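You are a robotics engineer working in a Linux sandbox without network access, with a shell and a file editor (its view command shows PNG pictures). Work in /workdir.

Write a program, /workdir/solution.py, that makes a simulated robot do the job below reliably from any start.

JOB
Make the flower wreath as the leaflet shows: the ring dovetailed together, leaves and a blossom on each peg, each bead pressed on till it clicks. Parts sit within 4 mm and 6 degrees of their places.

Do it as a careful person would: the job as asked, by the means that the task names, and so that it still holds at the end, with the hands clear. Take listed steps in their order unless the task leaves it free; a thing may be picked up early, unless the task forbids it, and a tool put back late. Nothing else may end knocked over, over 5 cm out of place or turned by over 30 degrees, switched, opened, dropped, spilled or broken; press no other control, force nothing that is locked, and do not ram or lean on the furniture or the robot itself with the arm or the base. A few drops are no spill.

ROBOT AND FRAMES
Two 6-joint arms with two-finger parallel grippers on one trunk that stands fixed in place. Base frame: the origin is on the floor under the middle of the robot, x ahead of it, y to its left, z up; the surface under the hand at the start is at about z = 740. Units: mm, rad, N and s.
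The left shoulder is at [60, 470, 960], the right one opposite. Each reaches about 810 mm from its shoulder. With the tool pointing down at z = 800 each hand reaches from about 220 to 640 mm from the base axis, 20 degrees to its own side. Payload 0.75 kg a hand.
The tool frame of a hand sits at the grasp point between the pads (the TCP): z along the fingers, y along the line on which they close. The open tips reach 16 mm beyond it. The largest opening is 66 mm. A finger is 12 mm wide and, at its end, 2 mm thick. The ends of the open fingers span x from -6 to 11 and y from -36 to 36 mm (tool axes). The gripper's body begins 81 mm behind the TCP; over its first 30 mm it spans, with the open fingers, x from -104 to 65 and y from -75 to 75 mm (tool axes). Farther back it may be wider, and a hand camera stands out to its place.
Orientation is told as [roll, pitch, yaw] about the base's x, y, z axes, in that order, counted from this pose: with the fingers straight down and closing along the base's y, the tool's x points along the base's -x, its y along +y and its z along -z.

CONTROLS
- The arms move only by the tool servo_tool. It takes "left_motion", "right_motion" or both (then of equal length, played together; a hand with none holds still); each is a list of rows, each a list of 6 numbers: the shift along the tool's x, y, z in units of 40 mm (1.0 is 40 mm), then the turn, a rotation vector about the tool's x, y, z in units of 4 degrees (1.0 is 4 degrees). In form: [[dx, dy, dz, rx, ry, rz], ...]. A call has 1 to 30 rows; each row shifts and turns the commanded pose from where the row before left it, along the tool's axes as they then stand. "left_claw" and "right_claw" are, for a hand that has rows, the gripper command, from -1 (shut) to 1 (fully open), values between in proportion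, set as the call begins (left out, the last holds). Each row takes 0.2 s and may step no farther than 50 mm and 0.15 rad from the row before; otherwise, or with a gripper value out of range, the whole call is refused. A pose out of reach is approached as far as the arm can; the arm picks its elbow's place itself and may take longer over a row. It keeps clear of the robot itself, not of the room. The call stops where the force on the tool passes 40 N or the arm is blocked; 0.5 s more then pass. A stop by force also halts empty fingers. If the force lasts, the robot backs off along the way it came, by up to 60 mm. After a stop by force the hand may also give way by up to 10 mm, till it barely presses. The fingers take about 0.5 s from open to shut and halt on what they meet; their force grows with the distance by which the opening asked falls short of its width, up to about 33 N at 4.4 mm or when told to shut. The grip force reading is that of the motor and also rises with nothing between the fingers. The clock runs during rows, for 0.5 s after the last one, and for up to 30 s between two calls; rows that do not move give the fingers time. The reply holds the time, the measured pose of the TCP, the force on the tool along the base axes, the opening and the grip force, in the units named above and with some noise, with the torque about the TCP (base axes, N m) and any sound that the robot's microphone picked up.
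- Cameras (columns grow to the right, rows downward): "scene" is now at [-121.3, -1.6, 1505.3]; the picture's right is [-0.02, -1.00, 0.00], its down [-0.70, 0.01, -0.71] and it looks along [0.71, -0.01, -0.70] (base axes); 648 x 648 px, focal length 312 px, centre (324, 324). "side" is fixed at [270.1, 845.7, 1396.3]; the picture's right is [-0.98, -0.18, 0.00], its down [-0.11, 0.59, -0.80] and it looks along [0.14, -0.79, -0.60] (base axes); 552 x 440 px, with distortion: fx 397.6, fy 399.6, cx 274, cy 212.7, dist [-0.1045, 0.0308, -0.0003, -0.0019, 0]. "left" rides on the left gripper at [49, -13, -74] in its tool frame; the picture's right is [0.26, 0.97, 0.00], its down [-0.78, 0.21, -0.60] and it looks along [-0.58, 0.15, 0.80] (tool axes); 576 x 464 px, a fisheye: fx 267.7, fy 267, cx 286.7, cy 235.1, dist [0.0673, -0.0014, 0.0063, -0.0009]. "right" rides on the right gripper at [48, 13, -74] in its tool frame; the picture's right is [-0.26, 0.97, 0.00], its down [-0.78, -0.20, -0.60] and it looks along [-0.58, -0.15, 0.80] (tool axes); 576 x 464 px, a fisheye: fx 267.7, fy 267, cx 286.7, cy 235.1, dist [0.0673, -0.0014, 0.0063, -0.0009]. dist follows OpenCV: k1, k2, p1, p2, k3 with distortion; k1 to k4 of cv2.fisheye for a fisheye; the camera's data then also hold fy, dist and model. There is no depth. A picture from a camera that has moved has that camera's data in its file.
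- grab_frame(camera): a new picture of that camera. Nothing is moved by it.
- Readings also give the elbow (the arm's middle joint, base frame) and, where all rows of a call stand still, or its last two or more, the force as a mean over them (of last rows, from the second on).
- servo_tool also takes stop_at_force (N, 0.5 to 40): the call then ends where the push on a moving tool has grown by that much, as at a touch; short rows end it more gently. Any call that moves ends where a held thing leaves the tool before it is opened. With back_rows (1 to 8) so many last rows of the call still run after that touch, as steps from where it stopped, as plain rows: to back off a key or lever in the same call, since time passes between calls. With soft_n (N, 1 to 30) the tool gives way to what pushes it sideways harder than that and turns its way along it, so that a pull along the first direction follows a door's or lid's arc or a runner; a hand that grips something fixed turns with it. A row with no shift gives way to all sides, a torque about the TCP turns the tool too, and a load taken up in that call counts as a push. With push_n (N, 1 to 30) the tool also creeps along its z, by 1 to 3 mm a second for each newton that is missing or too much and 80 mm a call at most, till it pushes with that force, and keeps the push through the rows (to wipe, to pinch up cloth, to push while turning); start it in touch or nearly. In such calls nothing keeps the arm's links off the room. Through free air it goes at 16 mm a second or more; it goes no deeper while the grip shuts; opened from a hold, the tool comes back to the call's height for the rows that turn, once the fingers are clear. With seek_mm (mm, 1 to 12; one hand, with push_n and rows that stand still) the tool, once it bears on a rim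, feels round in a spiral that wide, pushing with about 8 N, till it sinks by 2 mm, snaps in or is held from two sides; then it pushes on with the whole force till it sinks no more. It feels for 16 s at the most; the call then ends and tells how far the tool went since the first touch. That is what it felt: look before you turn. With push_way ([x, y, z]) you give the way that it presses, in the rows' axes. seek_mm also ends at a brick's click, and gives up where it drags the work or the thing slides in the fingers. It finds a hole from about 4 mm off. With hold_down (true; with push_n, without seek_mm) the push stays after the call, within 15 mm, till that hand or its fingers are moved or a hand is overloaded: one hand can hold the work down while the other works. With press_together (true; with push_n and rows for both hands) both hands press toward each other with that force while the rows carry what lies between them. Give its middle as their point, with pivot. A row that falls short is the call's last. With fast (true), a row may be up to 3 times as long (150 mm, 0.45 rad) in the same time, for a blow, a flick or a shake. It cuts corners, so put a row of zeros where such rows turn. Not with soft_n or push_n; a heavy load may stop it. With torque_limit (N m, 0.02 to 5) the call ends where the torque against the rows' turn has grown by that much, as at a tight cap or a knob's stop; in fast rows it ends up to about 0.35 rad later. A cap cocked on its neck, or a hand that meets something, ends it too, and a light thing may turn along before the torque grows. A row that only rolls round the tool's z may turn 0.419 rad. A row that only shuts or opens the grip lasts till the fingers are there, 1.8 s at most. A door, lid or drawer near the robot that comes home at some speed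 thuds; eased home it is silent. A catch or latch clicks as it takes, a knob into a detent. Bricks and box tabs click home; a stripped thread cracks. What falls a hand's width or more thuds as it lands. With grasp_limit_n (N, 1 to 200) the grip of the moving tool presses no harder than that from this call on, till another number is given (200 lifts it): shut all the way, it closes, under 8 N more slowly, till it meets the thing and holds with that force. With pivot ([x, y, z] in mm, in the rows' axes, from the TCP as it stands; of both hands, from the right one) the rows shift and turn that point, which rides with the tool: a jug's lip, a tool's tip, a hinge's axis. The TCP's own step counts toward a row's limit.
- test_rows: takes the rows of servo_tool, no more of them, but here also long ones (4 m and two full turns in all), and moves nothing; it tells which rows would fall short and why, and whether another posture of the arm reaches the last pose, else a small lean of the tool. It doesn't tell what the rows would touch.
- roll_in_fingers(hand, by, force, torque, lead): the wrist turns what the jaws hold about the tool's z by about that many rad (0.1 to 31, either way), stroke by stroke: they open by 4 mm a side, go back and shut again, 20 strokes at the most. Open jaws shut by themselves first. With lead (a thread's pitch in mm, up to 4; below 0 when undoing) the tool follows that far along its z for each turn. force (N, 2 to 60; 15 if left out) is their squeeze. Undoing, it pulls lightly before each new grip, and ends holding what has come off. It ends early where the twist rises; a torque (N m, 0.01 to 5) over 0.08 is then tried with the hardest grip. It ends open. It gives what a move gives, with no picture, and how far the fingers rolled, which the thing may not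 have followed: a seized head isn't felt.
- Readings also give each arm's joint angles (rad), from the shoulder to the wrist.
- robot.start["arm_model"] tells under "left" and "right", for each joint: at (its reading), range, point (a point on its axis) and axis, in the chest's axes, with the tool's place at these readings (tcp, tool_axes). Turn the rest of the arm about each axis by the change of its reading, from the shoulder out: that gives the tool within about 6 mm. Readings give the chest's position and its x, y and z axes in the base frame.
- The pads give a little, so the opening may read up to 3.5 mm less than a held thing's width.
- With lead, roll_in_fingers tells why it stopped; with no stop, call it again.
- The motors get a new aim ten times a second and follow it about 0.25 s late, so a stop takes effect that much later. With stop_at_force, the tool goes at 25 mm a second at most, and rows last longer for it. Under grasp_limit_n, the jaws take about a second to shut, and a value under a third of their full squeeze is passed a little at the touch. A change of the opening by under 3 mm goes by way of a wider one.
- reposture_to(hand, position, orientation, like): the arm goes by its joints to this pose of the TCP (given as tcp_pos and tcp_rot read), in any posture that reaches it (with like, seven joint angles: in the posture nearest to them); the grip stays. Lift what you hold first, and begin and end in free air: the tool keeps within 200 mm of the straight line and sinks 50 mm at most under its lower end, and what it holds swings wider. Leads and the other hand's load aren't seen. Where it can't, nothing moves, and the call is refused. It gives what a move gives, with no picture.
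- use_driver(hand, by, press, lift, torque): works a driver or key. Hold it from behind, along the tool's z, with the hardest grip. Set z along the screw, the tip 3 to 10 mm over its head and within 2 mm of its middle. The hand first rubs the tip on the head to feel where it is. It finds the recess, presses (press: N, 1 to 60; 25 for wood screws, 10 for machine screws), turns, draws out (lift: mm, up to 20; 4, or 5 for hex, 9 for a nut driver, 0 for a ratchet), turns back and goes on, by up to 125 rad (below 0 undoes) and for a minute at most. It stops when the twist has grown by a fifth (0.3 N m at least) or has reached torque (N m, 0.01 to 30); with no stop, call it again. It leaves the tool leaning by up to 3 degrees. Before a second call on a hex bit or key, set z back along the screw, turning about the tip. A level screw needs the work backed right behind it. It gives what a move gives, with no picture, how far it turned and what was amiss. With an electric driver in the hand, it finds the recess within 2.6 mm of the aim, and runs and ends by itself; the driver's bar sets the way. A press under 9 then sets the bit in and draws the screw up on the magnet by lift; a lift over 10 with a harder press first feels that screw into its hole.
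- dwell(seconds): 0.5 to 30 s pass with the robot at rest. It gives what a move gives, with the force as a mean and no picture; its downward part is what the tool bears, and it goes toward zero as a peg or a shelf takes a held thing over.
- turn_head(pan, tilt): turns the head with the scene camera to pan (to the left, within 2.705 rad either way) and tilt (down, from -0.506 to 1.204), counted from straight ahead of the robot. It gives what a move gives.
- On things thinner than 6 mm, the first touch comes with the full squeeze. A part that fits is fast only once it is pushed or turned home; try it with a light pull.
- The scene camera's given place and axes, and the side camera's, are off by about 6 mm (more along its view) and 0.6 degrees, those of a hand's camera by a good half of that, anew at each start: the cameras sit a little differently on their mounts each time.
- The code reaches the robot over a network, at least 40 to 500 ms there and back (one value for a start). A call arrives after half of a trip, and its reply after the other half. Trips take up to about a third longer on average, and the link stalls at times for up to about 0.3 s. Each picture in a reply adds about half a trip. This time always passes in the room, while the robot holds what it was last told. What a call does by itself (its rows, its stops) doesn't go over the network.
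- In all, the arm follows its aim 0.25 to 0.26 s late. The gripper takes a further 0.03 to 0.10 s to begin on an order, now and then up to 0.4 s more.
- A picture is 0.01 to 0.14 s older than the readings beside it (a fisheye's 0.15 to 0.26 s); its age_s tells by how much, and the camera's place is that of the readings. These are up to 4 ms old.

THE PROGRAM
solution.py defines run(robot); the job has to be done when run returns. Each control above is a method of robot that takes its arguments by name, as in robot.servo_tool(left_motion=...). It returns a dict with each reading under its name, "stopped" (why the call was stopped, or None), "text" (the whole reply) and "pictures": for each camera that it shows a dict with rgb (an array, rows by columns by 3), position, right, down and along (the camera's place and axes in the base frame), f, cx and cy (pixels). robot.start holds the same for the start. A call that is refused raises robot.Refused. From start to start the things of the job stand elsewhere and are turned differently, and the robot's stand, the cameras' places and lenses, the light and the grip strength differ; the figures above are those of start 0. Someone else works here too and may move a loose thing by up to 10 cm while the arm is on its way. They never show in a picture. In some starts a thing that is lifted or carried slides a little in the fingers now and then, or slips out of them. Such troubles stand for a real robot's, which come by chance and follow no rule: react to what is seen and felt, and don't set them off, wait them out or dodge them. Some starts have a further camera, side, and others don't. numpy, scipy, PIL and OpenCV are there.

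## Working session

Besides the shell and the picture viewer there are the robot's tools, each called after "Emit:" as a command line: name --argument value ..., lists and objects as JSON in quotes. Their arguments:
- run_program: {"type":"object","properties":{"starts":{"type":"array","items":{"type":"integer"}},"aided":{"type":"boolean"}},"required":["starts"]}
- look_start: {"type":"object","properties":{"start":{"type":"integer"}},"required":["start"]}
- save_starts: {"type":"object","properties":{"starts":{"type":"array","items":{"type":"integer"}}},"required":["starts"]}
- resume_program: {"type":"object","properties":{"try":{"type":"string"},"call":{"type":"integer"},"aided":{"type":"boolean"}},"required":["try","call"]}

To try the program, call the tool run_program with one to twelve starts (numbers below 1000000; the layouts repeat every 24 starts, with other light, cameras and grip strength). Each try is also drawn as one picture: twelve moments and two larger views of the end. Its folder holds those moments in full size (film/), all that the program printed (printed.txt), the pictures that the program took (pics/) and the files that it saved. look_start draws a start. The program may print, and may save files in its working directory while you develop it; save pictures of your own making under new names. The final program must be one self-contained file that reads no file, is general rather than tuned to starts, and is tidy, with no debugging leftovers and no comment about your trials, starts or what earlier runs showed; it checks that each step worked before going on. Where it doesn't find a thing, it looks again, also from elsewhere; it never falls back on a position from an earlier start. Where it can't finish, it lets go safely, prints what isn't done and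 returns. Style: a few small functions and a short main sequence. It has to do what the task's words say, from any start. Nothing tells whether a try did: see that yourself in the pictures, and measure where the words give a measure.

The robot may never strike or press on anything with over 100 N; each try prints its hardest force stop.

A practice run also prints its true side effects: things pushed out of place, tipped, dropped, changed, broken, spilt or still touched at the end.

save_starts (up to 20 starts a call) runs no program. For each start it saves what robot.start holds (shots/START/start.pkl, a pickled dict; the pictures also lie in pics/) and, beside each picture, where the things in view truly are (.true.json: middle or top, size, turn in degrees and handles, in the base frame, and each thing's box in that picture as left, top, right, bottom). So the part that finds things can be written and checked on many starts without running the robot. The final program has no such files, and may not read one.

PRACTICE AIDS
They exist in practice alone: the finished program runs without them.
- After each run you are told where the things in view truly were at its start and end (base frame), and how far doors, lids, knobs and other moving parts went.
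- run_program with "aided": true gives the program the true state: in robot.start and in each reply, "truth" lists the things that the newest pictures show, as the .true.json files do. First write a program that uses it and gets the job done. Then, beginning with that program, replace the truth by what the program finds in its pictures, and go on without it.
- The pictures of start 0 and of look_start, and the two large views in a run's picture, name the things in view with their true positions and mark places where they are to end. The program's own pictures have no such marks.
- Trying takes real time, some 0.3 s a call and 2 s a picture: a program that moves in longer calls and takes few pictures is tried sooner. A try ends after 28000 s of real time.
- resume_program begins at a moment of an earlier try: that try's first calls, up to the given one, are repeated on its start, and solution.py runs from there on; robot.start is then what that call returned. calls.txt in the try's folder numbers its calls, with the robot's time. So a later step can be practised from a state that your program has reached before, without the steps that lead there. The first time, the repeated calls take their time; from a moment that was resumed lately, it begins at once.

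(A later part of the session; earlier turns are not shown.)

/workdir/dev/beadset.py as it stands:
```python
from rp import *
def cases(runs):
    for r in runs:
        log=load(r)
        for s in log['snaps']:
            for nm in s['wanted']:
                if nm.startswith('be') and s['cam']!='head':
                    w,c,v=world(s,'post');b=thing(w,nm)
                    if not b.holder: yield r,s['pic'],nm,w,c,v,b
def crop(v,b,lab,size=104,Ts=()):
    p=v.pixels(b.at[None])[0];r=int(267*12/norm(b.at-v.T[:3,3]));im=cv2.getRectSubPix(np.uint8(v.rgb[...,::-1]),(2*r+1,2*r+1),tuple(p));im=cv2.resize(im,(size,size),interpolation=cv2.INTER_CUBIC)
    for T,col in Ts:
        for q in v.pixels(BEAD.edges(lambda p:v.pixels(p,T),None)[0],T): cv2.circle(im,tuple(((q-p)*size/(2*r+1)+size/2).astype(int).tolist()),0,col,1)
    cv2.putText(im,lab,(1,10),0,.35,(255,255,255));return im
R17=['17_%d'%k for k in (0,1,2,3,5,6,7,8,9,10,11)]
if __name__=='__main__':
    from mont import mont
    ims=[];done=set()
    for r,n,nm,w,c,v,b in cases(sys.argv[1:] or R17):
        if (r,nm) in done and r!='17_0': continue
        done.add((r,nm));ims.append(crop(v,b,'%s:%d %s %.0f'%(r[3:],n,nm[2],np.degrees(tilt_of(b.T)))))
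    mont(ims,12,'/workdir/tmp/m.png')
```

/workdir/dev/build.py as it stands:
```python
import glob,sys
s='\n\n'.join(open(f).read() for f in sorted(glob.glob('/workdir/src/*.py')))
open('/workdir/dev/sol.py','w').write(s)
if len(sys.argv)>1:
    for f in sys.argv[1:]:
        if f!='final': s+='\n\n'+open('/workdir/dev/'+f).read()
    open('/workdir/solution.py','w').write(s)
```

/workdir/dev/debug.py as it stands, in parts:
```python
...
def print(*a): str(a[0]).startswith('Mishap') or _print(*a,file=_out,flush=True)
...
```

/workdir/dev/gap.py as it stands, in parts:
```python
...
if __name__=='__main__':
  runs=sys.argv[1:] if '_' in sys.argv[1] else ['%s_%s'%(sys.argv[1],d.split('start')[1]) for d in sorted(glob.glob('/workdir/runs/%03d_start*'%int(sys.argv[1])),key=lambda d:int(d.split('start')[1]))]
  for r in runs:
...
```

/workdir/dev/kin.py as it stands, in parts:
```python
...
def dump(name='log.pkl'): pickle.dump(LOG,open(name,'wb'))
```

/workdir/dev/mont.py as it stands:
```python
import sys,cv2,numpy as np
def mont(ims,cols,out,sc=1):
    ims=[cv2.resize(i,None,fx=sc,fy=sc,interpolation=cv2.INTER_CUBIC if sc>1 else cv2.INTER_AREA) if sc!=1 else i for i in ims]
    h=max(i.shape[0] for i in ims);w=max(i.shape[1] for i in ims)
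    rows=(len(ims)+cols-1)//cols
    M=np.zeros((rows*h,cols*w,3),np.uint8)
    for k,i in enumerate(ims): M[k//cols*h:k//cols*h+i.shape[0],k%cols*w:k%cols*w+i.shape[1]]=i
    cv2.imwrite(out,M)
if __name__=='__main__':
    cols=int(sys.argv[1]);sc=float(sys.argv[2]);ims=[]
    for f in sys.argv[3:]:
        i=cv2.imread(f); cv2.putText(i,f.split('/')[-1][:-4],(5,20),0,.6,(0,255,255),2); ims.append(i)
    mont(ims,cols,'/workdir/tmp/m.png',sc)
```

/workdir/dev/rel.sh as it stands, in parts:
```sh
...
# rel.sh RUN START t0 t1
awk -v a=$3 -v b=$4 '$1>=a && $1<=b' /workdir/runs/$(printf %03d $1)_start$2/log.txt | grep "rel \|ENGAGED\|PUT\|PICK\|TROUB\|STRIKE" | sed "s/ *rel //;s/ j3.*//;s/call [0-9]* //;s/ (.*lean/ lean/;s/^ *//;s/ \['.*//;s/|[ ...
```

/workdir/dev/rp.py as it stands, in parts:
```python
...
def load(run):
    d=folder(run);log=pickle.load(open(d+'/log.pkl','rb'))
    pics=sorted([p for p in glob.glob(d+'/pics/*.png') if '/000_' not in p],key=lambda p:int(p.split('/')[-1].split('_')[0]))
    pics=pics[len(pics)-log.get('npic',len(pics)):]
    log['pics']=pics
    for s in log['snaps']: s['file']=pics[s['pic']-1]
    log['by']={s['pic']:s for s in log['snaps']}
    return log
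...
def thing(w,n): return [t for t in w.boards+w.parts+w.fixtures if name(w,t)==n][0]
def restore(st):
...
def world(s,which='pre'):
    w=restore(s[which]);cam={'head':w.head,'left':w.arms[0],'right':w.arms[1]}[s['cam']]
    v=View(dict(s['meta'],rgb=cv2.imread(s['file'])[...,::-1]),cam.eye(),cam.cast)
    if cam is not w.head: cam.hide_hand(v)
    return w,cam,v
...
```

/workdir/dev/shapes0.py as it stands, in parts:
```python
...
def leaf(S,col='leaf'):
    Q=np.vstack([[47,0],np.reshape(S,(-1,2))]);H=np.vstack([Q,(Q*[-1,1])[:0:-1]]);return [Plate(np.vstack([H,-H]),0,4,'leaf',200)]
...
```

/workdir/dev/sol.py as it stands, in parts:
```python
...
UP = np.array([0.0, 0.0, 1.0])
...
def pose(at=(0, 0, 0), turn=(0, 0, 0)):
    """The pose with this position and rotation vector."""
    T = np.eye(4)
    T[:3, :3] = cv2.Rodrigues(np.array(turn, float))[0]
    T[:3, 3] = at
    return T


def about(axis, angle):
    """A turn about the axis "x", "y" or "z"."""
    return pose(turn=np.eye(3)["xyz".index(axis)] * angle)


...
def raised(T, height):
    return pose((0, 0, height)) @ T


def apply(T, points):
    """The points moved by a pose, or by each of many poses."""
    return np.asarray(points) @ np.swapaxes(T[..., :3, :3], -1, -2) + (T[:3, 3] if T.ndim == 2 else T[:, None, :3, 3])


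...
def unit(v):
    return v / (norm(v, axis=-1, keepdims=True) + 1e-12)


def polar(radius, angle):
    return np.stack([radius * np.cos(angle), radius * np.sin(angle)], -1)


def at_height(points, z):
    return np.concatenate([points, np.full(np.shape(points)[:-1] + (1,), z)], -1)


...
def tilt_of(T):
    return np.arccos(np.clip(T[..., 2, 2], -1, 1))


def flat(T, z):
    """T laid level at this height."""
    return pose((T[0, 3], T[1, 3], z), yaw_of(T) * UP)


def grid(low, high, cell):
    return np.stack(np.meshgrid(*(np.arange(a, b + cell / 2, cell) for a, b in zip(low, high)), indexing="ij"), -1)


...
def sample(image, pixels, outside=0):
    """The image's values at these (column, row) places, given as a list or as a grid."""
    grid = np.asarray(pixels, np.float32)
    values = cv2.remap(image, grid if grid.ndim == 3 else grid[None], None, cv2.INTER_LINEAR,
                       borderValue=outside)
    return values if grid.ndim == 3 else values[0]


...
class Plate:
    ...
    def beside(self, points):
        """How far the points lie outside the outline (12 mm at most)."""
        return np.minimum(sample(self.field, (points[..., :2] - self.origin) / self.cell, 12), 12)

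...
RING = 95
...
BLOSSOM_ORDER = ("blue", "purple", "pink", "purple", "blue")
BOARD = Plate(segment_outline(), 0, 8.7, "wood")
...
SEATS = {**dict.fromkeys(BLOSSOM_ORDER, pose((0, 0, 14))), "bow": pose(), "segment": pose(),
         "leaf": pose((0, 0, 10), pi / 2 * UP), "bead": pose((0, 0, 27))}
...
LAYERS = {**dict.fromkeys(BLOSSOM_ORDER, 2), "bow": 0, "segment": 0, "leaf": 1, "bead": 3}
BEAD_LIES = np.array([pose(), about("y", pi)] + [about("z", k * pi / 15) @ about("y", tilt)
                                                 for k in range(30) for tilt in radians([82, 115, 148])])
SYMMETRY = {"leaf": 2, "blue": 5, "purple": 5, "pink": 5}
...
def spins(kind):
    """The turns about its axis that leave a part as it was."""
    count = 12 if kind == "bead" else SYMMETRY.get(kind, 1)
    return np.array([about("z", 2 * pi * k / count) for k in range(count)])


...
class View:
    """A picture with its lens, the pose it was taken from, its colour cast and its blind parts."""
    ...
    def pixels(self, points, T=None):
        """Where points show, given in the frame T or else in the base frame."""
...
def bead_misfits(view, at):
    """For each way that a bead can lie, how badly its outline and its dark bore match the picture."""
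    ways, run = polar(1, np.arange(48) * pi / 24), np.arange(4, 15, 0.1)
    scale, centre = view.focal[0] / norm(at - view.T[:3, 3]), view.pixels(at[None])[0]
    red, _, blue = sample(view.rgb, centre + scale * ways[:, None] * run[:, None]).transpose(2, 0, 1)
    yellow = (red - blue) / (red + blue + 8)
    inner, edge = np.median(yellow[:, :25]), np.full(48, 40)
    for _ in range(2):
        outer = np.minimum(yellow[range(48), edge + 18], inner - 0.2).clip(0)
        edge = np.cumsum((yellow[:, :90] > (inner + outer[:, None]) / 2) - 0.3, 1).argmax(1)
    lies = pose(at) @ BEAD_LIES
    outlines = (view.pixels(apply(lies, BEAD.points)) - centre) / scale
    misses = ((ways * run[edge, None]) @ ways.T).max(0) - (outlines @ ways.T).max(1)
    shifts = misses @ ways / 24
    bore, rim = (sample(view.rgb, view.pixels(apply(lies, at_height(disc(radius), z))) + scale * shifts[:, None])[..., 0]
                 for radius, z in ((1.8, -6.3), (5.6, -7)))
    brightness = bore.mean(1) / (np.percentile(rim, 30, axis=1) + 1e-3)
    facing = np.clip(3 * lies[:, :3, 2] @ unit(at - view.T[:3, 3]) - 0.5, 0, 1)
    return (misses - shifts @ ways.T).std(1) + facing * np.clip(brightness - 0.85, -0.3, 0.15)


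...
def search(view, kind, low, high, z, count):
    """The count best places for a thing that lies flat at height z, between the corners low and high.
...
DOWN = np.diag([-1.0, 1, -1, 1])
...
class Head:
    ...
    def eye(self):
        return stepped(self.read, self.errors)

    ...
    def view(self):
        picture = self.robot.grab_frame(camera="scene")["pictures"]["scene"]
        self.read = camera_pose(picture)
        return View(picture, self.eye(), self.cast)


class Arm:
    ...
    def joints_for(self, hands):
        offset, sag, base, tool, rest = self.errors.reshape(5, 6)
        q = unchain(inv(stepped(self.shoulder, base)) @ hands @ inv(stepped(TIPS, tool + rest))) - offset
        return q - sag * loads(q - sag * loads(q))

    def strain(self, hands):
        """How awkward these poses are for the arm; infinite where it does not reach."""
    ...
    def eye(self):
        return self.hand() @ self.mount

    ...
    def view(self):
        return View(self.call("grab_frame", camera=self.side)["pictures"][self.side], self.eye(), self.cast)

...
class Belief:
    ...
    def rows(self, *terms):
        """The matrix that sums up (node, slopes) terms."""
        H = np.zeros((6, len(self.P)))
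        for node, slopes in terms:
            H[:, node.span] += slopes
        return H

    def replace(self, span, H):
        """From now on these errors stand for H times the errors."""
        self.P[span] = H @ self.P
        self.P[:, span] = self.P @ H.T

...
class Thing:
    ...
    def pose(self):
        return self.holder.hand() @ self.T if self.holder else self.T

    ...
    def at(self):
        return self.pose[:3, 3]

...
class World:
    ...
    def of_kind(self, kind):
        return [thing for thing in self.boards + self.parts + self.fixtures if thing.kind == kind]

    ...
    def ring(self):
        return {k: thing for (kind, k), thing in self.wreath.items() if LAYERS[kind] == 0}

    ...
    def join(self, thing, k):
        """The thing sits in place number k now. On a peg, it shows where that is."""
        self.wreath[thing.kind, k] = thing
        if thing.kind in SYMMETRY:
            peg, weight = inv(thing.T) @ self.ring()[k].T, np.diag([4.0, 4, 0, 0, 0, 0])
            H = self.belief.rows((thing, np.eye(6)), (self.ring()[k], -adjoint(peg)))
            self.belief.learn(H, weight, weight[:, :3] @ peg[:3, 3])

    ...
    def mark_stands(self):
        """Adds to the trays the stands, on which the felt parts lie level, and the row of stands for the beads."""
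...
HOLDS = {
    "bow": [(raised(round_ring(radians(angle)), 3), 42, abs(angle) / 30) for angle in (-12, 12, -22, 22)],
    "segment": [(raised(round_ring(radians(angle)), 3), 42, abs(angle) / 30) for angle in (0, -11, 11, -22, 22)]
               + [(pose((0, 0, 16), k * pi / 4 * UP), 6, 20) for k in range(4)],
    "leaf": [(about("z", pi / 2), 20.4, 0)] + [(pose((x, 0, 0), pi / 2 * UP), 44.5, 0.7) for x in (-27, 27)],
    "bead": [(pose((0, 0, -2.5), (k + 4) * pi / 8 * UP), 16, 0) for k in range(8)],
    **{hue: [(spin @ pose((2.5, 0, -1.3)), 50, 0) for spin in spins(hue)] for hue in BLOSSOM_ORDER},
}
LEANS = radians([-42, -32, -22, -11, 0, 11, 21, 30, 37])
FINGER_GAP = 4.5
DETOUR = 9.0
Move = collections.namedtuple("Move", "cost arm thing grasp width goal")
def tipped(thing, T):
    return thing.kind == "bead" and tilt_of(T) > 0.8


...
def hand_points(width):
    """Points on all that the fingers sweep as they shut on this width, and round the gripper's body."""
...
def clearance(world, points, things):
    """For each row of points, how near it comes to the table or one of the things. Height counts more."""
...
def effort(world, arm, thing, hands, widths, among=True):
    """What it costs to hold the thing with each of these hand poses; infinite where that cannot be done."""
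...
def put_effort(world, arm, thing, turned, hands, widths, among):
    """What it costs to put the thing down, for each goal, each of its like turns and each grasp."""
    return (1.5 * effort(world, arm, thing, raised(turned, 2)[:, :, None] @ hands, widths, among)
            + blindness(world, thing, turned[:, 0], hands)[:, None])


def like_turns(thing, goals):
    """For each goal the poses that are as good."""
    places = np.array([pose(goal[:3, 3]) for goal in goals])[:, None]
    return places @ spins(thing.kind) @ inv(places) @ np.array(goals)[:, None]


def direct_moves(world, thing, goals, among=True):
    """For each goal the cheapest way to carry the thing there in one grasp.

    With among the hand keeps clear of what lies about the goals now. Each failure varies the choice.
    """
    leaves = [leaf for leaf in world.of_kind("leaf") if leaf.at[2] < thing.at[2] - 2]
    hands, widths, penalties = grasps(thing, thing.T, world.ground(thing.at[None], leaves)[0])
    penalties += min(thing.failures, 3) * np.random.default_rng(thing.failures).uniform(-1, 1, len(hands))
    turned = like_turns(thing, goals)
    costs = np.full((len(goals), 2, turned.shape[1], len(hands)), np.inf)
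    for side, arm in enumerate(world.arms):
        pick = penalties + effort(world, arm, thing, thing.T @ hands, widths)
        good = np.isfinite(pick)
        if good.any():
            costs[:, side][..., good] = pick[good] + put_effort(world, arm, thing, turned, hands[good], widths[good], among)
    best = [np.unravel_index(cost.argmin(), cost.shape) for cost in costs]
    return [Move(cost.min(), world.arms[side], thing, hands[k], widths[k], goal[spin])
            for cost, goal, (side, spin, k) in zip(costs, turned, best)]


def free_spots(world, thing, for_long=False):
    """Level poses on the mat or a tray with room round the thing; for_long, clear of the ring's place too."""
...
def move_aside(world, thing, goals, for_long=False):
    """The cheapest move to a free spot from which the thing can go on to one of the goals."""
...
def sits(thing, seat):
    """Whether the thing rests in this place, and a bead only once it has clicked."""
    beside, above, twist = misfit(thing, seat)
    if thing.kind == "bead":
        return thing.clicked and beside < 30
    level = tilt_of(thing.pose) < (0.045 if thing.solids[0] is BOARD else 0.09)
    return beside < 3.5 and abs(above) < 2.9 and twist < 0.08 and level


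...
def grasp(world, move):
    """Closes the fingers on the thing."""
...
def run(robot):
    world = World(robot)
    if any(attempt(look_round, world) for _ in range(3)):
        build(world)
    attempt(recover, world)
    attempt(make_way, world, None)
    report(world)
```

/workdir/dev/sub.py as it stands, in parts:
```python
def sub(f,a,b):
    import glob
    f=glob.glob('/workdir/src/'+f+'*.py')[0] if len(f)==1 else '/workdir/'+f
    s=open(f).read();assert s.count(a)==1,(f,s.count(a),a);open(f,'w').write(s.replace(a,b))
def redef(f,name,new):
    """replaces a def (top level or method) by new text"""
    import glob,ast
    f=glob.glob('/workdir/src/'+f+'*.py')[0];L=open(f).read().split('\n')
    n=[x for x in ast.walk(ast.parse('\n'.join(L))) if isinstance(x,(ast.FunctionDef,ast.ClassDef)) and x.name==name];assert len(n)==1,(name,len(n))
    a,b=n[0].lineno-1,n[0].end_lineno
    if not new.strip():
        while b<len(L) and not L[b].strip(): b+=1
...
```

```bash
cd /workdir && cat > dev/e1.py <<'E'
from sub import *
sub('f','''    level = tilt_of(thing.pose) < (0.045 if thing.solids[0] is BOARD else 0.09)
''','''    level = tilt_of(thing.pose) < 0.09 and (LAYERS[thing.kind] or abs(thing.pose[2, 1]) < 0.045)
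''')
redef('f','grasps','''
def grasps(thing, T, ground, roll=0.0):
    """All grasps of a thing that lies at T: the hand's poses in its frame, the widths and the penalties.

    The hand leans about the line between the fingers, and rolls so that one of them is the higher.
    """
    frame, holds, found = np.eye(4), HOLDS[thing.kind], []
    if tipped(thing, T):
        frame, holds = about("y", -tilt_of(T)), holds[:1] + [(hold, width, 25) for hold, width, _ in holds[1:]]
    for (hold, width, penalty), side, lean in itertools.product(holds, (-1, 1), LEANS):
        slant, skew = np.sin(lean), abs(roll) * width / 2
        corner = max(hold[2, 3] - 2.5 * abs(slant), min(0, ground - T[2, 3]) + 0.5 + 2 * skew)
        tips = pose((-4 * slant * (thing.kind in SYMMETRY), 0, corner + 5 * abs(slant) - skew - hold[2, 3]), (roll, 0, 0))
        penalty += np.inf if roll and corner > thing.solids[0].high - 1.3 else 20 * abs(roll) + 4 * (lean - 0.15) ** 2
        found.append((frame @ hold @ about("z", side * pi / 2) @ tips @ about("y", lean) @ DOWN, width, penalty))
    return [np.array(column) for column in zip(*found)]
''')
redef('f','direct_moves','''
def direct_moves(world, thing, goals, among=True):
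    """For each goal the cheapest way to carry the thing there in one grasp.

    With among the hand keeps clear of what lies about the goals now. Each failure varies the choice.
    """
    leaves = [leaf for leaf in world.of_kind("leaf") if leaf.at[2] < thing.at[2] - 2]
    ground = world.ground(thing.at[None], leaves)[0]
    hands, (widths, *_), penalties = map(np.array, zip(*(grasps(thing, thing.T, ground, roll) for roll in ROLLS)))
    penalties += min(thing.failures, 3) * np.random.default_rng(thing.failures).uniform(-1, 1, len(widths))
    picks = [penalties + effort(world, arm, thing, thing.T @ hands, widths) for arm in world.arms]
    turned = like_turns(thing, goals)
    costs = np.full((len(goals), 2, turned.shape[1], len(widths)), np.inf)
    for side, (arm, pick) in enumerate(zip(world.arms, np.min(picks, axis=1))):
        good = np.isfinite(pick)
        if good.any():
            costs[:, side][..., good] = pick[good] + put_effort(world, arm, thing, turned, hands[0, good], widths[good], among)
    best = [np.unravel_index(cost.argmin(), cost.shape) for cost in costs]
    return [Move(cost.min(), world.arms[side], thing, hands[picks[side][:, k].argmin(), k], widths[k], goal[spin])
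            for cost, goal, (side, spin, k) in zip(costs, turned, best)]
''')
sub('f',"FINGER_GAP = 4.5","ROLLS = (0, -0.1, 0.1, -0.22, 0.22)\nFINGER_GAP = 4.5")
E
python3 dev/e1.py && python3 dev/build.py debug.py && cat > dev/t_drop.py <<'E'
"""t_drop.py RUN_S pic name N [far]: drops a part at random; is there a grasp?"""
from rp import *
from scipy.optimize import linprog
def rest(w,t,xy,yaw):
    so=t.solids[0];p=at_height(grid((-64,-64),(64,64),2).reshape(-1,2),0);p=np.vstack([p[so.beside(p)<0],at_height(so.rim,0)])
    T=pose((*xy,0),yaw*UP);P=apply(T,p);h=np.full(len(P),740.)
    for o in w.boards+w.parts:
        for s in o.solids if o is not t else (): h=np.maximum(h,(s.beside(apply(inv(flat(o.T,0)),P))<0)*(o.at[2]+s.high))
    a,b,c=linprog([0,0,1],A_ub=-np.c_[p[:,:2],np.ones(len(p))],b_ub=-h,bounds=[(None,None)]*3).x
    return raised(T,c)@pose(turn=np.arctan(np.hypot(a,b))*unit(np.array([b,-a,0])+1e-12))
def pick_cost(w,t):
    g=w.ground(t.at[None],[l for l in w.of_kind('leaf') if l.at[2]<t.at[2]-2])[0]
    return min((p+effort(w,a,t,t.T@h,wd)).min() for r in ROLLS for h,wd,p in [grasps(t,t.T,g,r)] for a in w.arms)
if __name__=='__main__':
    log=load(sys.argv[1]);w=restore(log['by'][int(sys.argv[2])]['post']);t=thing(w,sys.argv[3]);rng=np.random.default_rng(0);rows=[]
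    w0=restore(log['snaps'][25]['pre']);w0.mark_stands()
    for a,b in zip(w.boards,w0.boards): a.solids=b.solids
    mid=apply(w.ring()[0].T,(-RING,0,0))[:2];t.holder=None
    for i in range(int(sys.argv[4])):
        xy=rng.uniform((330,-480),(690,200)) if 'far' in sys.argv else mid+polar(150*rng.uniform()**.5,rng.uniform(0,7))
        t.T=rest(w,t,xy,rng.uniform(0,2*pi));rows.append((norm(xy-mid),np.degrees(tilt_of(t.T)),pick_cost(w,t),*xy))
    R=np.array(rows);R=R[R[:,1]<45];print(sys.argv[3],len(w.wreath),'n',len(R),'inf %.2f >10 %.2f'%(np.isinf(R[:,2]).mean(),(R[:,2]>10).mean()))
    print(' '.join('r%d/t%d(%d,%d)'%(r[0],r[1],r[3],r[4]) for r in R[np.isinf(R[:,2])][:22]))
E
grep "STEP" runs/021_start17/log.txt | tr '\n' ' ' | cut -c1-400; grep -A3 "STEP leaf 3\|STEP pink" runs/021_start17/log.txt | cut -c1-60
```

```text
 143 STEP bow 0  288 STEP segment 1  355 STEP segment 5  466 STEP segment 4  561 STEP segment 3  619 STEP segment 2  690 STEP leaf 1  739 STEP leaf 2  789 STEP leaf 3  830 STEP leaf 4  872 STEP leaf 5  920 STEP blue 1  969 STEP purple 2 1015 STEP pink 3 1052 STEP purple 4 1101 STEP blue 5 1151 STEP bead 1 1230 STEP bead 2 1282 STEP bead 3 1356 STEP bead 4 1424 STEP bead 5 
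 789 STEP leaf 3
 789 PICK call 393 le0 right cost 0.8 w20 (444.8 -252.0 760.
 793  look#85 r le0 le1 le2 le3 ma0 pi0 pu1 se2 se3 se4 tr1 
 796  look#86 r le0 le1 le3 pi0 pu1 se2 se3 se4 tr1 0.2s
--
1015 STEP pink 3
1015 PICK call 522 pi0 right cost 0.5 w50 (492.9 -360.6 760.
1020  look#115 r bl1 pi0 pu0 tr1 0.1s
1023  look#116 r bl1 pi0 pu0 tr1 0.1s
```

```bash
cd /workdir && (python3 dev/t_drop.py 21_17 85 le0 120; python3 dev/t_drop.py 21_17 85 le0 120 far) > tmp/o1 2>&1 & cd /workdir; python3 dev/t_drop.py 21_17 115 pi0 120; python3 dev/t_drop.py 21_17 115 pi0 120 far; wait; cat tmp/o1
```

```text
pi0 13 n 120 inf 0.07 >10 0.07
r138/t27(587,36) r144/t9(579,72) r139/t10(568,81) r134/t28(584,28) r113/t32(565,9) r131/t12(582,20) r121/t33(572,18) r125/t18(560,-59) r112/t33(563,13)
pi0 13 n 120 inf 0.12 >10 0.12
r225/t4(666,74) r231/t3(683,-13) r219/t9(618,148) r202/t4(602,-131) r238/t4(647,-132) r265/t12(675,149) r118/t27(571,5) r244/t3(682,-78) r240/t3(687,51) r150/t8(583,78) r268/t3(680,-137) r214/t4(666,-14) r411/t16(669,-344) r143/t16(588,-40)
le0 8 n 120 inf 0.07 >10 0.07
r138/t10(587,30) r134/t12(584,22) r146/t0(596,26) r113/t24(565,3) r131/t8(582,14) r129/t10(574,-42) r104/t0(556,0) r112/t34(563,7)
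le0 8 n 120 inf 0.17 >10 0.17
r227/t3(666,74) r231/t2(683,-13) r183/t0(589,-122) r274/t12(671,-167) r453/t16(665,-401) r195/t0(621,-98) r262/t30(626,-197) r235/t3(647,-132) r208/t0(646,72) r269/t13(675,149) r242/t2(682,-78) r248/t12(644,-158) r210/t6(605,142) r282/t27(630,-220) r241/t2(687,51) r177/t3(597,99) r265/t0(680,-137) r258/t2(658,-156) r214/t3(666,-14) r162/t0(586,-93) r318/t11(654,-247)
```

```bash
cd /workdir && cat > dev/e1.py <<'E'
from sub import *
sub('f','''    **{hue: [(spin @ pose((2.5, 0, -1.3)), 50, 0) for spin in spins(hue)] for hue in BLOSSOM_ORDER},
''','''    **{hue: [(spin @ pose((2.5, 0, -1.3)), 50, 0) for spin in spins(hue)]
            + [(spin @ pose((5.9, 0, -1.3), pi / 2 * UP), 54, 8) for spin in spins(hue)] for hue in BLOSSOM_ORDER},
''')
sub('f',"LEANS = radians([-42, -32, -22, -11, 0, 11, 21, 30, 37])","""LEANS = {**{lean: 4 * (lean - 0.15) ** 2 for lean in radians([-42, -32, -22, -11, 0, 11, 21, 30, 37])},
         radians(-46): 10, radians(43): 8}""")
sub('f',"20 * abs(roll) + 4 * (lean - 0.15) ** 2","LEANS[lean] + 30 * abs(roll)")
sub('f',"ROLLS = (0, -0.1, 0.1, -0.22, 0.22)","ROLLS = (0, -0.1, 0.1, -0.22, 0.22, -0.4, 0.4)")
E
python3 dev/e1.py && python3 dev/build.py debug.py; cat > dev/t_x.py <<'E'
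from t_drop import *
for r,n,a in (('21_23',140,'le4'),('21_18',167,'le3'),('21_16',165,'pu1')):
    log=load(r);w=restore(log['by'][n]['post']);t=thing(w,a);t0=time.time();m=move_aside(w,t,[w.ring()[4].T@SEATS[t.kind]])
    print(r,f(t.T),'%.1f'%pick_cost(w,t),m.cost,m.arm.side,m.width,np.degrees(np.arcsin((t.T@m.grasp)[2,:2])),m.grasp[:3,3],f(m.goal),time.time()-t0)
E
(python3 dev/t_drop.py 21_17 85 le0 120; python3 dev/t_drop.py 21_17 85 le0 120 far) > tmp/o1 2>&1 & cd /workdir; python3 dev/t_drop.py 21_17 115 pi0 120; python3 dev/t_drop.py 21_17 115 pi0 120 far; wait; cat tmp/o1; python3 dev/t_x.py
```

```text
pi0 13 n 120 inf 0.03 >10 0.07
r144/t9(579,72) r134/t28(584,28) r121/t33(572,18) r112/t33(563,13)
pi0 13 n 120 inf 0.09 >10 0.12
r225/t4(666,74) r231/t3(683,-13) r202/t4(602,-131) r238/t4(647,-132) r118/t27(571,5) r244/t3(682,-78) r240/t3(687,51) r150/t8(583,78) r268/t3(680,-137) r214/t4(666,-14) r411/t16(669,-344)
le0 8 n 120 inf 0.05 >10 0.08
r138/t10(587,30) r134/t12(584,22) r146/t0(596,26) r113/t24(565,3) r131/t8(582,14) r104/t0(556,0)
le0 8 n 120 inf 0.17 >10 0.17
r227/t3(666,74) r231/t2(683,-13) r183/t0(589,-122) r274/t12(671,-167) r453/t16(665,-401) r195/t0(621,-98) r262/t30(626,-197) r235/t3(647,-132) r208/t0(646,72) r269/t13(675,149) r242/t2(682,-78) r210/t6(605,142) r282/t27(630,-220) r241/t2(687,51) r177/t3(597,99) r265/t0(680,-137) r258/t2(658,-156) r214/t3(666,-14) r162/t0(586,-93) r318/t11(654,-247)
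21_23 (430.0 67.7 760.9 y16.0 t39.8) 13.2 13.838006248194366 left 44.5 [  1.19 -15.68] [26.24  0.   -7.6 ] (348.0 106.0 750.0 y-90.0 t0.0) 0.7221469879150391
21_18 (663.3 -277.7 760.1 y86.3 t0.1) 6.0 5.71770940328993 right 44.5 [20.9   5.79] [-25.57  -0.    -1.33] (502.0 -290.0 750.0 y-60.0 t0.0) 0.5810110569000244
21_16 (661.0 -38.0 742.4 y23.3 t0.1) inf inf left 50 [-41.9    0.03] [ 2.5  -2.68  3.85] (370.0 -400.0 750.0 y0.0 t0.0) 0.8746039867401123
```

```bash
cd /workdir && cat > dev/t_x.py <<'E'
from t_drop import *
log=load('21_16');w=restore(log['by'][165]['post']);t=thing(w,'pu1');h,wd,p=grasps(t,t.T,743);H=t.T@h
print(f(w.fixtures[0].T),f(w.boards[0].T))
for a in w.arms:
    q=a.joints_for(H);st=a.strain(H);print(np.degrees(a.errors[:12]),np.isfinite(st).sum())
    for i in np.argsort(-q[:,2])[:3]: print(q[i],np.degrees(np.arcsin(H[i,2,0])),st[i],[clearance(w,apply(H[i:i+1],hand_points(wd[i])),[o])[0].round(1) for o in w.boards+w.fixtures])
for s in log['snaps'][-6:]: print(s['pic'],[(t['centre'],t['yaw']) for t in s['truth'] if 'purple' in t['name']])
E
python3 dev/t_x.py; awk '$1>=1000 && $1<=1016' runs/021_start16/log.txt | cut -c1-100
```

```text
(823.0 34.0 869.9 y0.0 t60.0) (513.1 15.4 739.7 y-0.6 t0.1)
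[ 0.81 -0.35 -0.48 -1.92  0.71 -1.11 -0.    0.43 -0.43  0.23 -0.29 -0.  ] 0
[-0.7   1.37  0.21  0.04  1.56 -2.33] -0.10035953793557624 inf [np.float64(0.9), np.float64(8.7), np.float64(8.7), np.float64(8.7)]
[-0.7   1.37  0.21  0.04  1.56 -1.07] -0.02790829535875553 inf [np.float64(0.8), np.float64(8.6), np.float64(8.6), np.float64(8.6)]
[-0.71  1.37  0.21  0.04  1.56 -2.65] -0.09645630009056413 inf [np.float64(0.8), np.float64(8.7), np.float64(8.7), np.float64(8.7)]
[ 1.05 -0.16  0.17 -2.78 -0.26  3.42 -0.    0.18 -0.06  0.    0.06 -0.  ] 0
[ 0.58  1.28  0.58  0.24  0.49 -0.31] -46.056286511550596 inf [np.float64(0.9), np.float64(8.6), np.float64(8.6), np.float64(8.6)]
[0.58 1.3  0.54 0.22 0.56 2.85] 43.0562927332498 inf [np.float64(0.9), np.float64(8.6), np.float64(5.4), np.float64(8.6)]
[ 0.51  1.38  0.38  0.61  0.73 -0.87] -46.07923949974391 inf [np.float64(0.9), np.float64(8.6), np.float64(6.7), np.float64(8.6)]
160 []
161 []
162 []
163 []
164 []
165 []
1001  look#162 r bl0 bo0 le0 le2 le3 le4 ma0 pu0 pu1 se0 se1 se3 se4 0.3s
1003  look#163 r bo0 le3 ma0 pu1 se4 0.2s
1010  line_up n 5 off 0.51 -1.0 [2.5 1.2]
1011  sink n 1 off 0.73 -1.3
1012  grip 0.0 -> 0.0
1015  grip 59.0 -> 58.9
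1015 TROUBLE the grasp of the purple failed ['build', 'advance', 'handle', 'grasp']
```

```bash
cd /workdir && grep -h "TROUBLE" runs/02[01]_*/log.txt | sed 's/^ *[0-9]* TROUBLE //;s/stopped in row [0-9]* ([a-z ]*)://;s/; the comm.*//;s/ \[.*//;s/the \(left\|right\) arm//' | cut -c1-60 | sort | uniq -c | sort -rn; for f in runs/02[01]_*/log.txt; do grep -B14 "grasp of the" $f | grep "PICK\|sink\|grip 0\|grasp of" | sed "s|^|$(echo $f | cut -c6-17)|;s/call [0-9]*//;s/ to (.*//;s/\['.*//" ; done; grep -h -A12 "PICK call [0-9]* \(bl\|pu\|pi\)" runs/021_*/log.txt | grep "grip 0" | awk '{print int($5+.5)}' | sort -n | uniq -c | tr '\n' ';'
```

```text
     23 the segment does not go in
     16  stopped:  the held thing left the tool
     13 the segment does not show where it was
     12 no hand can get at a leaf
     10 the leaf does not go in
      9 the grasp of the segment failed
      6 no hand can get at a purple
      6  stopped: out of reach
      5 the leaf does not show where it was
      4 the bead lies otherwise than planned
      2 the bow does not show where it was
      2 the bead does not show where it was
      2  stopped:  the force on the tool passed its limit at 40 N (t
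      1 the segment lies otherwise than planned
      1 the purple lies otherwise than planned
      1 the purple does not show where it was
      1 the leaf lies otherwise than planned
      1 the grasp of the purple failed
      1 the bead does not go in
      1 the bead does not click
      1 no hand can get at a blue
020_start6/l 134 PICK  se0 left cost 0.6 w42 (499.9 171.6 742.5 y-93.6 t0.4) lean 11 at [0.  0.  3.5]
020_start6/l 161  sink n 3 off 3.29 10.3
020_start6/l 161 TROUBLE the grasp of the segment failed 
020_start6/l 165 PICK  se0 left cost 0.4 w42 (499.4 171.9 742.7 y-93.6 t0.2) lean 11 at [0.  0.  3.5]
020_start6/l 184  sink n 3 off 3.25 10.0
020_start6/l 184 TROUBLE the grasp of the segment failed 
020_start6/l 188 PICK  se0 left cost -0.4 w42 (499.4 171.6 742.7 y-93.7 t0.6) lean -0 at [-1.7 18.1  3. ]
020_start6/l 214  sink n 3 off 1.39 9.0
020_start6/l 214 TROUBLE the grasp of the segment failed 
020_start6/l 218 PICK  se0 left cost -1.6 w42 (500.5 171.9 742.5 y-93.6 t0.4) lean 0 at [0. 0. 3.]
020_start6/l 243  sink n 3 off 1.67 9.0
020_start6/l 243 TROUBLE the grasp of the segment failed 
020_start6/l 247 PICK  se0 left cost -1.1 w42 (501.1 168.9 743.3 y-94.3 t0.3) lean 11 at [ -1.7 -18.1   3.5]
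020_start6/l 267  sink n 3 off 3.98 10.1
020_start6/l 267 TROUBLE the grasp of the segment failed 
020_start6/l 271 PICK  se0 left cost -1.9 w42 (500.6 168.6 743.0 y-94.3 t0.6) lean -0 at [ -1.7 -18.1   3. ]
020_start6/l 295  sink n 3 off 1.38 9.4
020_start6/l 295 TROUBLE the grasp of the segment failed 
020_start6/l 299 PICK  se0 left cost -1.8 w42 (503.0 168.6 742.7 y-93.9 t0.7) lean -12 at [0.  0.  3.5]
020_start6/l 318  sink n 3 off 1.80 8.4
020_start6/l 318 TROUBLE the grasp of the segment failed 
020_start6/l 322 PICK  se0 left cost -1.8 w42 (503.4 166.8 742.7 y-94.5 t0.8) lean 21 at [0.  0.  3.9]
020_start6/l 347  sink n 3 off 5.68 10.8
020_start6/l 347 TROUBLE the grasp of the segment failed 
020_start6/l 350 PICK  se0 left cost -1.0 w42 (502.4 166.7 742.9 y-94.4 t0.7) lean -0 at [0. 0. 3.]
020_start6/l 375  sink n 3 off 1.73 9.2
020_start6/l 375 TROUBLE the grasp of the segment failed 
021_start16/ 992 PICK  pu1 right cost 3.5 w50 (629.5 -120.0 743.4 y47.8 t0.3) lean 37 at [ 3.1 -1.6  3.1]
021_start16/1011  sink n 1 off 0.73 -1.3
021_start16/1012  grip 0.0 -> 0.0
021_start16/1015 TROUBLE the grasp of the purple failed 
      1 0;      1 36;      1 45;      2 47;     34 50;      3 51;
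```

```bash
cd /workdir && cat > dev/beads.py <<'E'
"""beads.py RUN..: evidence before each bead grasp (first: upright minus best tipped), and outcome"""
import sys,glob,re
for r in sys.argv[1:]:
  for d in sorted(glob.glob('/workdir/runs/%03d_start*'%int(r)),key=lambda d:int(d.split('start')[1])):
    out=[];pick=None
    for l in open(d+'/log.txt'):
        if 'PICK' in l: m=re.search(r'\d+ (be\d) .*lean (\S+) at',l);pick=m and m.groups();ev='';held=False;ok=''
        if not pick: continue
        if ' bead be' in l and not held: ev=l.split(')')[1].strip().replace('0.','.')
        if 'grip 0' in l: held=True
        if 'snap' in l: ok='OK'
        if 'PUT' in l or 'TROUBLE' in l: out.append('%s %s'%(ev,ok or ('put' if 'PUT' in l else l.split('TROUBLE')[1][10:22])));pick=None
    if out: print(r,d.split('start')[1],' | '.join(out))
E
python3 dev/beads.py 20 21
```

```text
20 0 -.28 -.24 -.27 put | -.26 -.28 -.31 put
20 1 -.24 -.27 -.29 OK | -.25 -.22 -.27 OK | -.25 -.25 -.26 OK | .03 lies otherwi | .03 .09 .13 put | -.28 -.24 -.26 OK | -.26 -.25 -.24 OK
20 3 -.18 -.18 -.08 OK | -.21 -.25 -.29 OK | -.24 -.26 -.27 OK | -.25 -.25 -.29 OK | -.21 -.26 -.30 OK
20 4 -.26 -.25 -.26 OK | -.28 -.30 -.31 OK | -.13 -.26 -.25 does not cli | -.28 -.30 -.30 OK | -.28 -.25 -.26 OK | -.26 -.26 -.28 OK
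20 7 -.15 -.20 -.14 put
20 8 -.24 -.25 -.27 put | -.25 -.24 -.26 OK | -.29 -.24 -.26 OK | -.25 -.24 -.23 OK | -.30 -.26 -.25 OK | -.23 -.24 -.23 OK
20 11 -.25 -.24 -.26 OK | -.26 -.28 -.29 OK | -.26 -.23 -.26 OK | -.27 -.25 does not sho | -.26 -.24 -.28 OK | -.24 -.27 -.30 OK
21 12 -.27 -.30 -.32 OK | -.20 -.24 -.25 OK | -.22 -.21 -.22 OK | -.25 -.24 -.24 OK | -.28 -.28 -.29 OK
21 14 -.24 -.24 -.24 OK | -.29 -.26 -.27 OK | -.15 -.23 -.24 OK | -.29 -.25 -.26 put | -.22 -.27 -.26 OK | -.25 -.10 -.09 put | -.23 -.28 -.24 OK
21 15 -.27 -.27 -.28 put
21 17 -.20 -.27 -.20 OK | -.25 -.21 -.26 OK | -.25 -.26 -.29 OK | -.24 -.27 -.29 OK | -.25 -.26 -.30 OK
21 19 -.19 .01 -.09 OK | -.11 .06 -.06 OK | .18 .08 .06 put | .17 .09 .16 put | .09 -.07 lies otherwi | .09 -.07 -.03 -.06 does not go  | -.24 -.24 -.26 OK | .02 -.05 lies otherwi | -.22 .21 -.27 OK | .02 -.05 .30 lies otherwi | .02 -.05 .30 .02 .14 put | -.23 OK
21 20 -.27 -.29 -.30 OK | -.24 -.30 -.31 OK | -.17 -.23 -.22 OK | -.22 -.23 -.23 OK | .25 .12 .15 put | .18 .31 .35 put | -.27 -.23 -.25 OK
21 21 -.28 -.29 -.31 put | -.27 -.27 -.23 OK | -.29 does not sho | -.23 -.30 -.32 OK | -.29 -.31 -.30 OK | -.17 -.25 -.27 OK | -.24 -.26 -.27 OK
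```

```bash
cd /workdir && cat > dev/t_bead2.py <<'E'
"""collects all bead views that were classified -> tmp/beads.pkl ; with RUN_S shows them"""
from rp import *
from mont import mont
if sys.argv[1]=='collect':
    out=[]
    for d in sum([sorted(glob.glob('/workdir/runs/%03d_start*'%int(r))) for r in sys.argv[2:]],[]):
        r='%d_%s'%(int(d.split('/')[-1][:3]),d.split('start')[1]);log=load(r)
        for s in log['snaps']:
            if not any(a[:2]=='be' for a in s['wanted']): continue
            w0=restore(dict(s['pre'],P=None));w,c,v=world(s,'post');a=s['wanted'][0];t=thing(w,a)
            if len(t.misfits)>len(thing(w0,a).misfits): out.append((r,s['pic'],a,s['file'],s['meta'],v.T,v.cast,t.at))
    pickle.dump(out,open('tmp/beads.pkl','wb'));print(len(out))
else:
    ims=[]
    for r,n,a,file,meta,T,cast,at in pickle.load(open('tmp/beads.pkl','rb')):
        v=View(dict(meta,rgb=cv2.imread(file)[...,::-1]),T,cast);m=bead_misfits(v,at)+0.09*(tilt_of(BEAD_LIES)>0);e=m[0]-m[1:].min()
        if r in sys.argv or 'odd' in sys.argv and e>-0.16:
            c=v.pixels(at[None])[0];s=v.focal[0]/norm(at-T[:3,3])*15/64
            im=cv2.warpAffine(np.uint8(v.rgb[...,::-1]),np.array([[s,0,c[0]-64*s],[0,s,c[1]-64*s]]),(128,128),flags=cv2.INTER_CUBIC|cv2.WARP_INVERSE_MAP)
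            cv2.putText(im,'%s #%d %s'%(r,n,a),(1,10),0,.38,(0,0,255),1);cv2.putText(im,'%.2f'%e,(1,124),0,.45,(0,0,255),1);ims.append(im)
    mont(ims,11,'/workdir/tmp/m.png')
E
python3 dev/t_bead2.py collect 20 21; rm tmp/m.png; python3 dev/t_bead2.py 21_19 odd
```

```text
275
```

View /workdir/tmp/m.png

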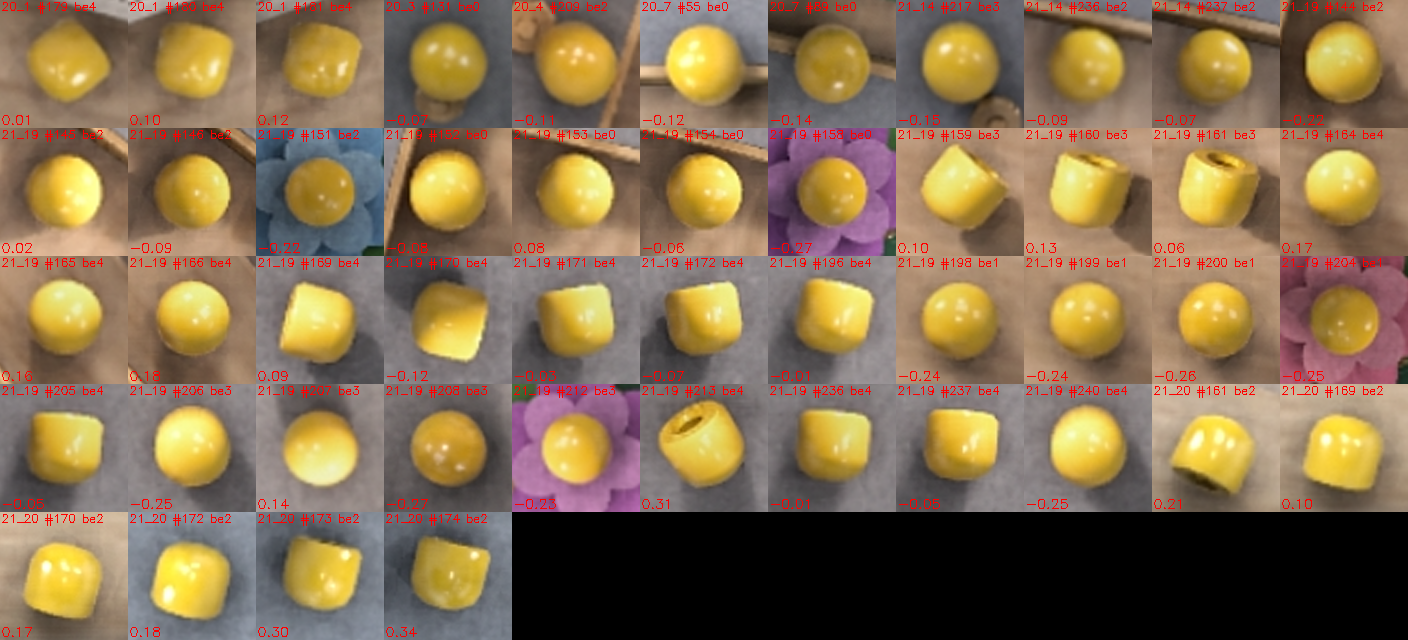

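```bash
cd /workdir && cat dev/t_bead.py 2>/dev/null | head -20; ls dev; cat > dev/t_x.py <<'E'
from rp import *
import inspect as I, sol
from scipy.ndimage import median_filter,gaussian_filter
L={'20_1':(179,180,181),'21_19':(159,160,161,169,170,171,172,196,205,213,236,237),'21_20':(161,169,170,172,173,174)}
D=[(r,n,View(dict(meta,rgb=cv2.imread(file)[...,::-1]),T,cast),at) for r,n,a,file,meta,T,cast,at in pickle.load(open('tmp/beads.pkl','rb'))]
src=I.getsource(bead_misfits);a=src.index('    red, _, blue');b=src.index('    lies = ')
def trial(label,code):
    g=dict(vars(sol),median_filter=median_filter,gaussian_filter=gaussian_filter);exec(src[:a]+code+src[b:] if code else src,g)
    e=np.array([m[0]-m[1:].min()-.09 for r,n,v,at in D for m in [g['bead_misfits'](v,at)]]);y=np.array([n in L.get(r,()) for r,n,_,_ in D])
    print(label,'upright median %.2f top'%np.median(e[~y]),np.sort(e[~y])[-7:],'lying',np.sort(e[y])[:6],[D[i][:2] for i in np.argsort(-e*~y-9*~y)[:3]])
trial('old','')
for mix in ((1,.5,-1),(1,0,-1),(.5,.5,-1),(.3,1,-1),(.5,.7,-1)):
  for sm in (.5,1.5):
    trial((mix,sm),'''    yellow = sample(view.rgb, centre + scale * ways[:, None] * run[:, None]) @ %s
    fall = -gaussian_filter(yellow, (0, 1), (0, 1), mode="nearest") * (abs(run - 9) < 3.5)
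    rough = median_filter(gaussian_filter(fall, (%s, 1), mode="wrap").argmax(1), 5, mode="wrap")
    edge = (fall * (abs(run - run[rough, None]) < 0.6)).argmax(1)
'''%(mix,sm))
E
python3 dev/t_x.py
```

```text
from beadset import *
from mont import mont
LIES=np.array([pose()]+[about('z',radians(a))@about('y',radians(t)) for t in range(75,181,15) for a in range(0,360,12)])
WAYS=polar(1,np.arange(48)*pi/24)
def lie(view,at,show=None):
    scale=view.focal[0]/norm(at-view.T[:3,3])
    c=view.pixels(at[None])[0]
    run=np.arange(4,13,.1)
    rgb=sample(view.rgb,c+WAYS[:,None]*run[:,None]*scale)
    s=(rgb[...,0]-rgb[...,2])/(rgb[...,0]+rgb[...,2]+8)
    inner=np.median(s[:,:25])
    edge=np.full(48,8.)
    for _ in range(2):
        i=np.clip(((edge+1.8-4)/.1).astype(int),0,len(run)-1)
        outer=np.minimum(s[np.arange(48),i],inner-.2)
        m=s>(inner+outer.clip(LO))[:,None]/2
        k=np.cumsum(m-.3,1).argmax(1);edge=run[k]
    pts=WAYS*edge[:,None]
    h=(pts@WAYS.T).max(0)
    Ts=pose(at)@LIES
a.py
b.py
base0.py
beads.json
beads.py
beadset.py
bench.py
build.py
cam.py
debug.py
e1.py
edges.py
err.py
exp_fric.py
exp_ik.py
fake.py
fitbead.py
fitfinger.py
fitfric.py
fitik.py
fitseg.py
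gap.py
ikdata.py
kin.py
lg.sh
mont.py
mv.py
nsim.py
pecks.py
plot.py
rel.sh
replay.py
rp.py
see.py
shapes0.py
short.py
sol.py
sub.py
t1.py
t_bead.py
t_bead2.py
t_body.py
t_close.py
t_disc.py
t_drop.py
t_f.py
t_f2.py
t_f3.py
t_fric.py
t_ring.py
t_seam.py
t_start.py
t_survey.py
t_x.py
vis0.py
yawerr.py
old upright median -0.25 top [-0.06  0.02  0.08  0.14  0.16  0.17  0.18] lying [-0.12 -0.07 -0.05 -0.05 -0.03 -0.01] [('21_19', 166), ('21_19', 164), ('21_19', 165)]
((1, 0.5, -1), 0.5) upright median -0.24 top [-0.04 -0.03 -0.01  0.01  0.02  0.03  0.05] lying [0.   0.06 0.07 0.11 0.15 0.16] [('20_11', 163), ('21_21', 158), ('20_3', 157)]
((1, 0.5, -1), 1.5) upright median -0.24 top [-0.08 -0.07 -0.04 -0.01 -0.    0.02  0.05] lying [0.   0.06 0.07 0.11 0.12 0.14] [('20_11', 163), ('20_3', 157), ('21_12', 151)]
((1, 0, -1), 0.5) upright median -0.25 top [-0.09 -0.08 -0.08 -0.08 -0.08 -0.07 -0.07] lying [0.09 0.11 0.12 0.12 0.13 0.16] [('20_3', 131), ('20_3', 157), ('21_17', 141)]
((1, 0, -1), 1.5) upright median -0.25 top [-0.1  -0.1  -0.08 -0.08 -0.08 -0.07 -0.07] lying [0.09 0.11 0.12 0.12 0.13 0.13] [('20_3', 131), ('20_3', 157), ('20_3', 136)]
((0.5, 0.5, -1), 0.5) upright median -0.25 top [-0.13 -0.12 -0.09 -0.08 -0.08 -0.08 -0.08] lying [0.09 0.1  0.11 0.12 0.12 0.13] [('20_3', 130), ('21_20', 154), ('20_3', 131)]
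((0.5, 0.5, -1), 1.5) upright median -0.25 top [-0.13 -0.12 -0.09 -0.08 -0.08 -0.08 -0.08] lying [0.1  0.11 0.12 0.12 0.13 0.14] [('20_3', 130), ('21_20', 154), ('20_3', 131)]
((0.3, 1, -1), 0.5) upright median -0.25 top [-0.09 -0.08 -0.08 -0.06 -0.04 -0.01  0.03] lying [0.02 0.08 0.11 0.13 0.15 0.17] [('20_11', 163), ('21_12', 151), ('20_3', 136)]
((0.3, 1, -1), 1.5) upright median -0.25 top [-0.09 -0.08 -0.08 -0.06 -0.04 -0.01  0.03] lying [0.02 0.1  0.13 0.13 0.13 0.16] [('20_11', 163), ('21_12', 151), ('20_3', 136)]
((0.5, 0.7, -1), 0.5) upright median -0.25 top [-0.11 -0.11 -0.08 -0.06 -0.06 -0.05  0.03] lying [0.1  0.12 0.13 0.13 0.14 0.14] [('20_11', 163), ('20_3', 131), ('20_3', 157)]
((0.5, 0.7, -1), 1.5) upright median -0.25 top [-0.11 -0.11 -0.1  -0.08 -0.06 -0.06 -0.05] lying [0.05 0.11 0.12 0.12 0.13 0.13] [('20_3', 131), ('20_3', 157), ('20_3', 136)]
```

```bash
cd /workdir && cat dev/beadset.py | head -30; head -c 300 dev/beads.json; tail -12 dev/t_bead.py
```

```text
from rp import *
def cases(runs):
    for r in runs:
        log=load(r)
        for s in log['snaps']:
            for nm in s['wanted']:
                if nm.startswith('be') and s['cam']!='head':
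                    w,c,v=world(s,'post');b=thing(w,nm)
                    if not b.holder: yield r,s['pic'],nm,w,c,v,b
def crop(v,b,lab,size=104,Ts=()):
    p=v.pixels(b.at[None])[0];r=int(267*12/norm(b.at-v.T[:3,3]));im=cv2.getRectSubPix(np.uint8(v.rgb[...,::-1]),(2*r+1,2*r+1),tuple(p));im=cv2.resize(im,(size,size),interpolation=cv2.INTER_CUBIC)
    for T,col in Ts:
        for q in v.pixels(BEAD.edges(lambda p:v.pixels(p,T),None)[0],T): cv2.circle(im,tuple(((q-p)*size/(2*r+1)+size/2).astype(int).tolist()),0,col,1)
    cv2.putText(im,lab,(1,10),0,.35,(255,255,255));return im
R17=['17_%d'%k for k in (0,1,2,3,5,6,7,8,9,10,11)]
if __name__=='__main__':
    from mont import mont
    ims=[];done=set()
    for r,n,nm,w,c,v,b in cases(sys.argv[1:] or R17):
        if (r,nm) in done and r!='17_0': continue
        done.add((r,nm));ims.append(crop(v,b,'%s:%d %s %.0f'%(r[3:],n,nm[2],np.degrees(tilt_of(b.T)))))
    mont(ims,12,'/workdir/tmp/m.png')
{"0": [[435.0, 16.0], [353.0, 12.0], [699.0, 270.0], [575.0, 388.0], [641.0, 412.0]], "1": [[697.0, 210.0], [557.0, 171.0], [425.0, 350.0], [303.0, 303.0], [629.0, 558.0]], "2": [[657.0, 417.0], [546.0, 274.0], [304.0, 356.0], [310.0, 282.0]], "3": [[671.0, 273.0], [480.0, 419.0], [450.0, 500.0], [3LO=0
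if __name__=='__main__':
    keep=pickle.load(open('/workdir/tmp/beadkeep.pkl','rb'));up=[]
    for r,n,nm,w,c,v,b in cases(R17):
        if (r,n,nm) not in keep: continue
        sc,P=search(v,'bead',b.at[:2]-8,b.at[:2]+8,b.at[2],1)[0]
        if sc<.5: continue
        cost,total,dark,facing,co,pts=lie(v,P[:3,3]);k=1+total[1:].argmin()
        tip=(r,nm) in(('17_0','be2'),('17_0','be3'),('17_10','be0'),('17_1','be3')) and n!=28
        if tip or total[k]<total[0]-.03: print(r,n,nm,'TIP' if tip else '   ','up %.2f best %.2f %.2f'%(cost[0],cost[k],total[k]),'tilt %.0f az %.0f'%(np.degrees(tilt_of(LIES[k])),np.degrees(np.arctan2(LIES[k][1,2],LIES[k][0,2]))),'dark %.2f face %.2f'%(dark[k],facing[k]),'view %.0f'%np.degrees(np.arccos(-facing[0])),'size %.2f'%co[k,0])
        if not tip: up.append((cost[0],total[0]-total[k],co[0,0]))
    print(np.percentile(up,[0,10,50,90,100],axis=0).T)
```

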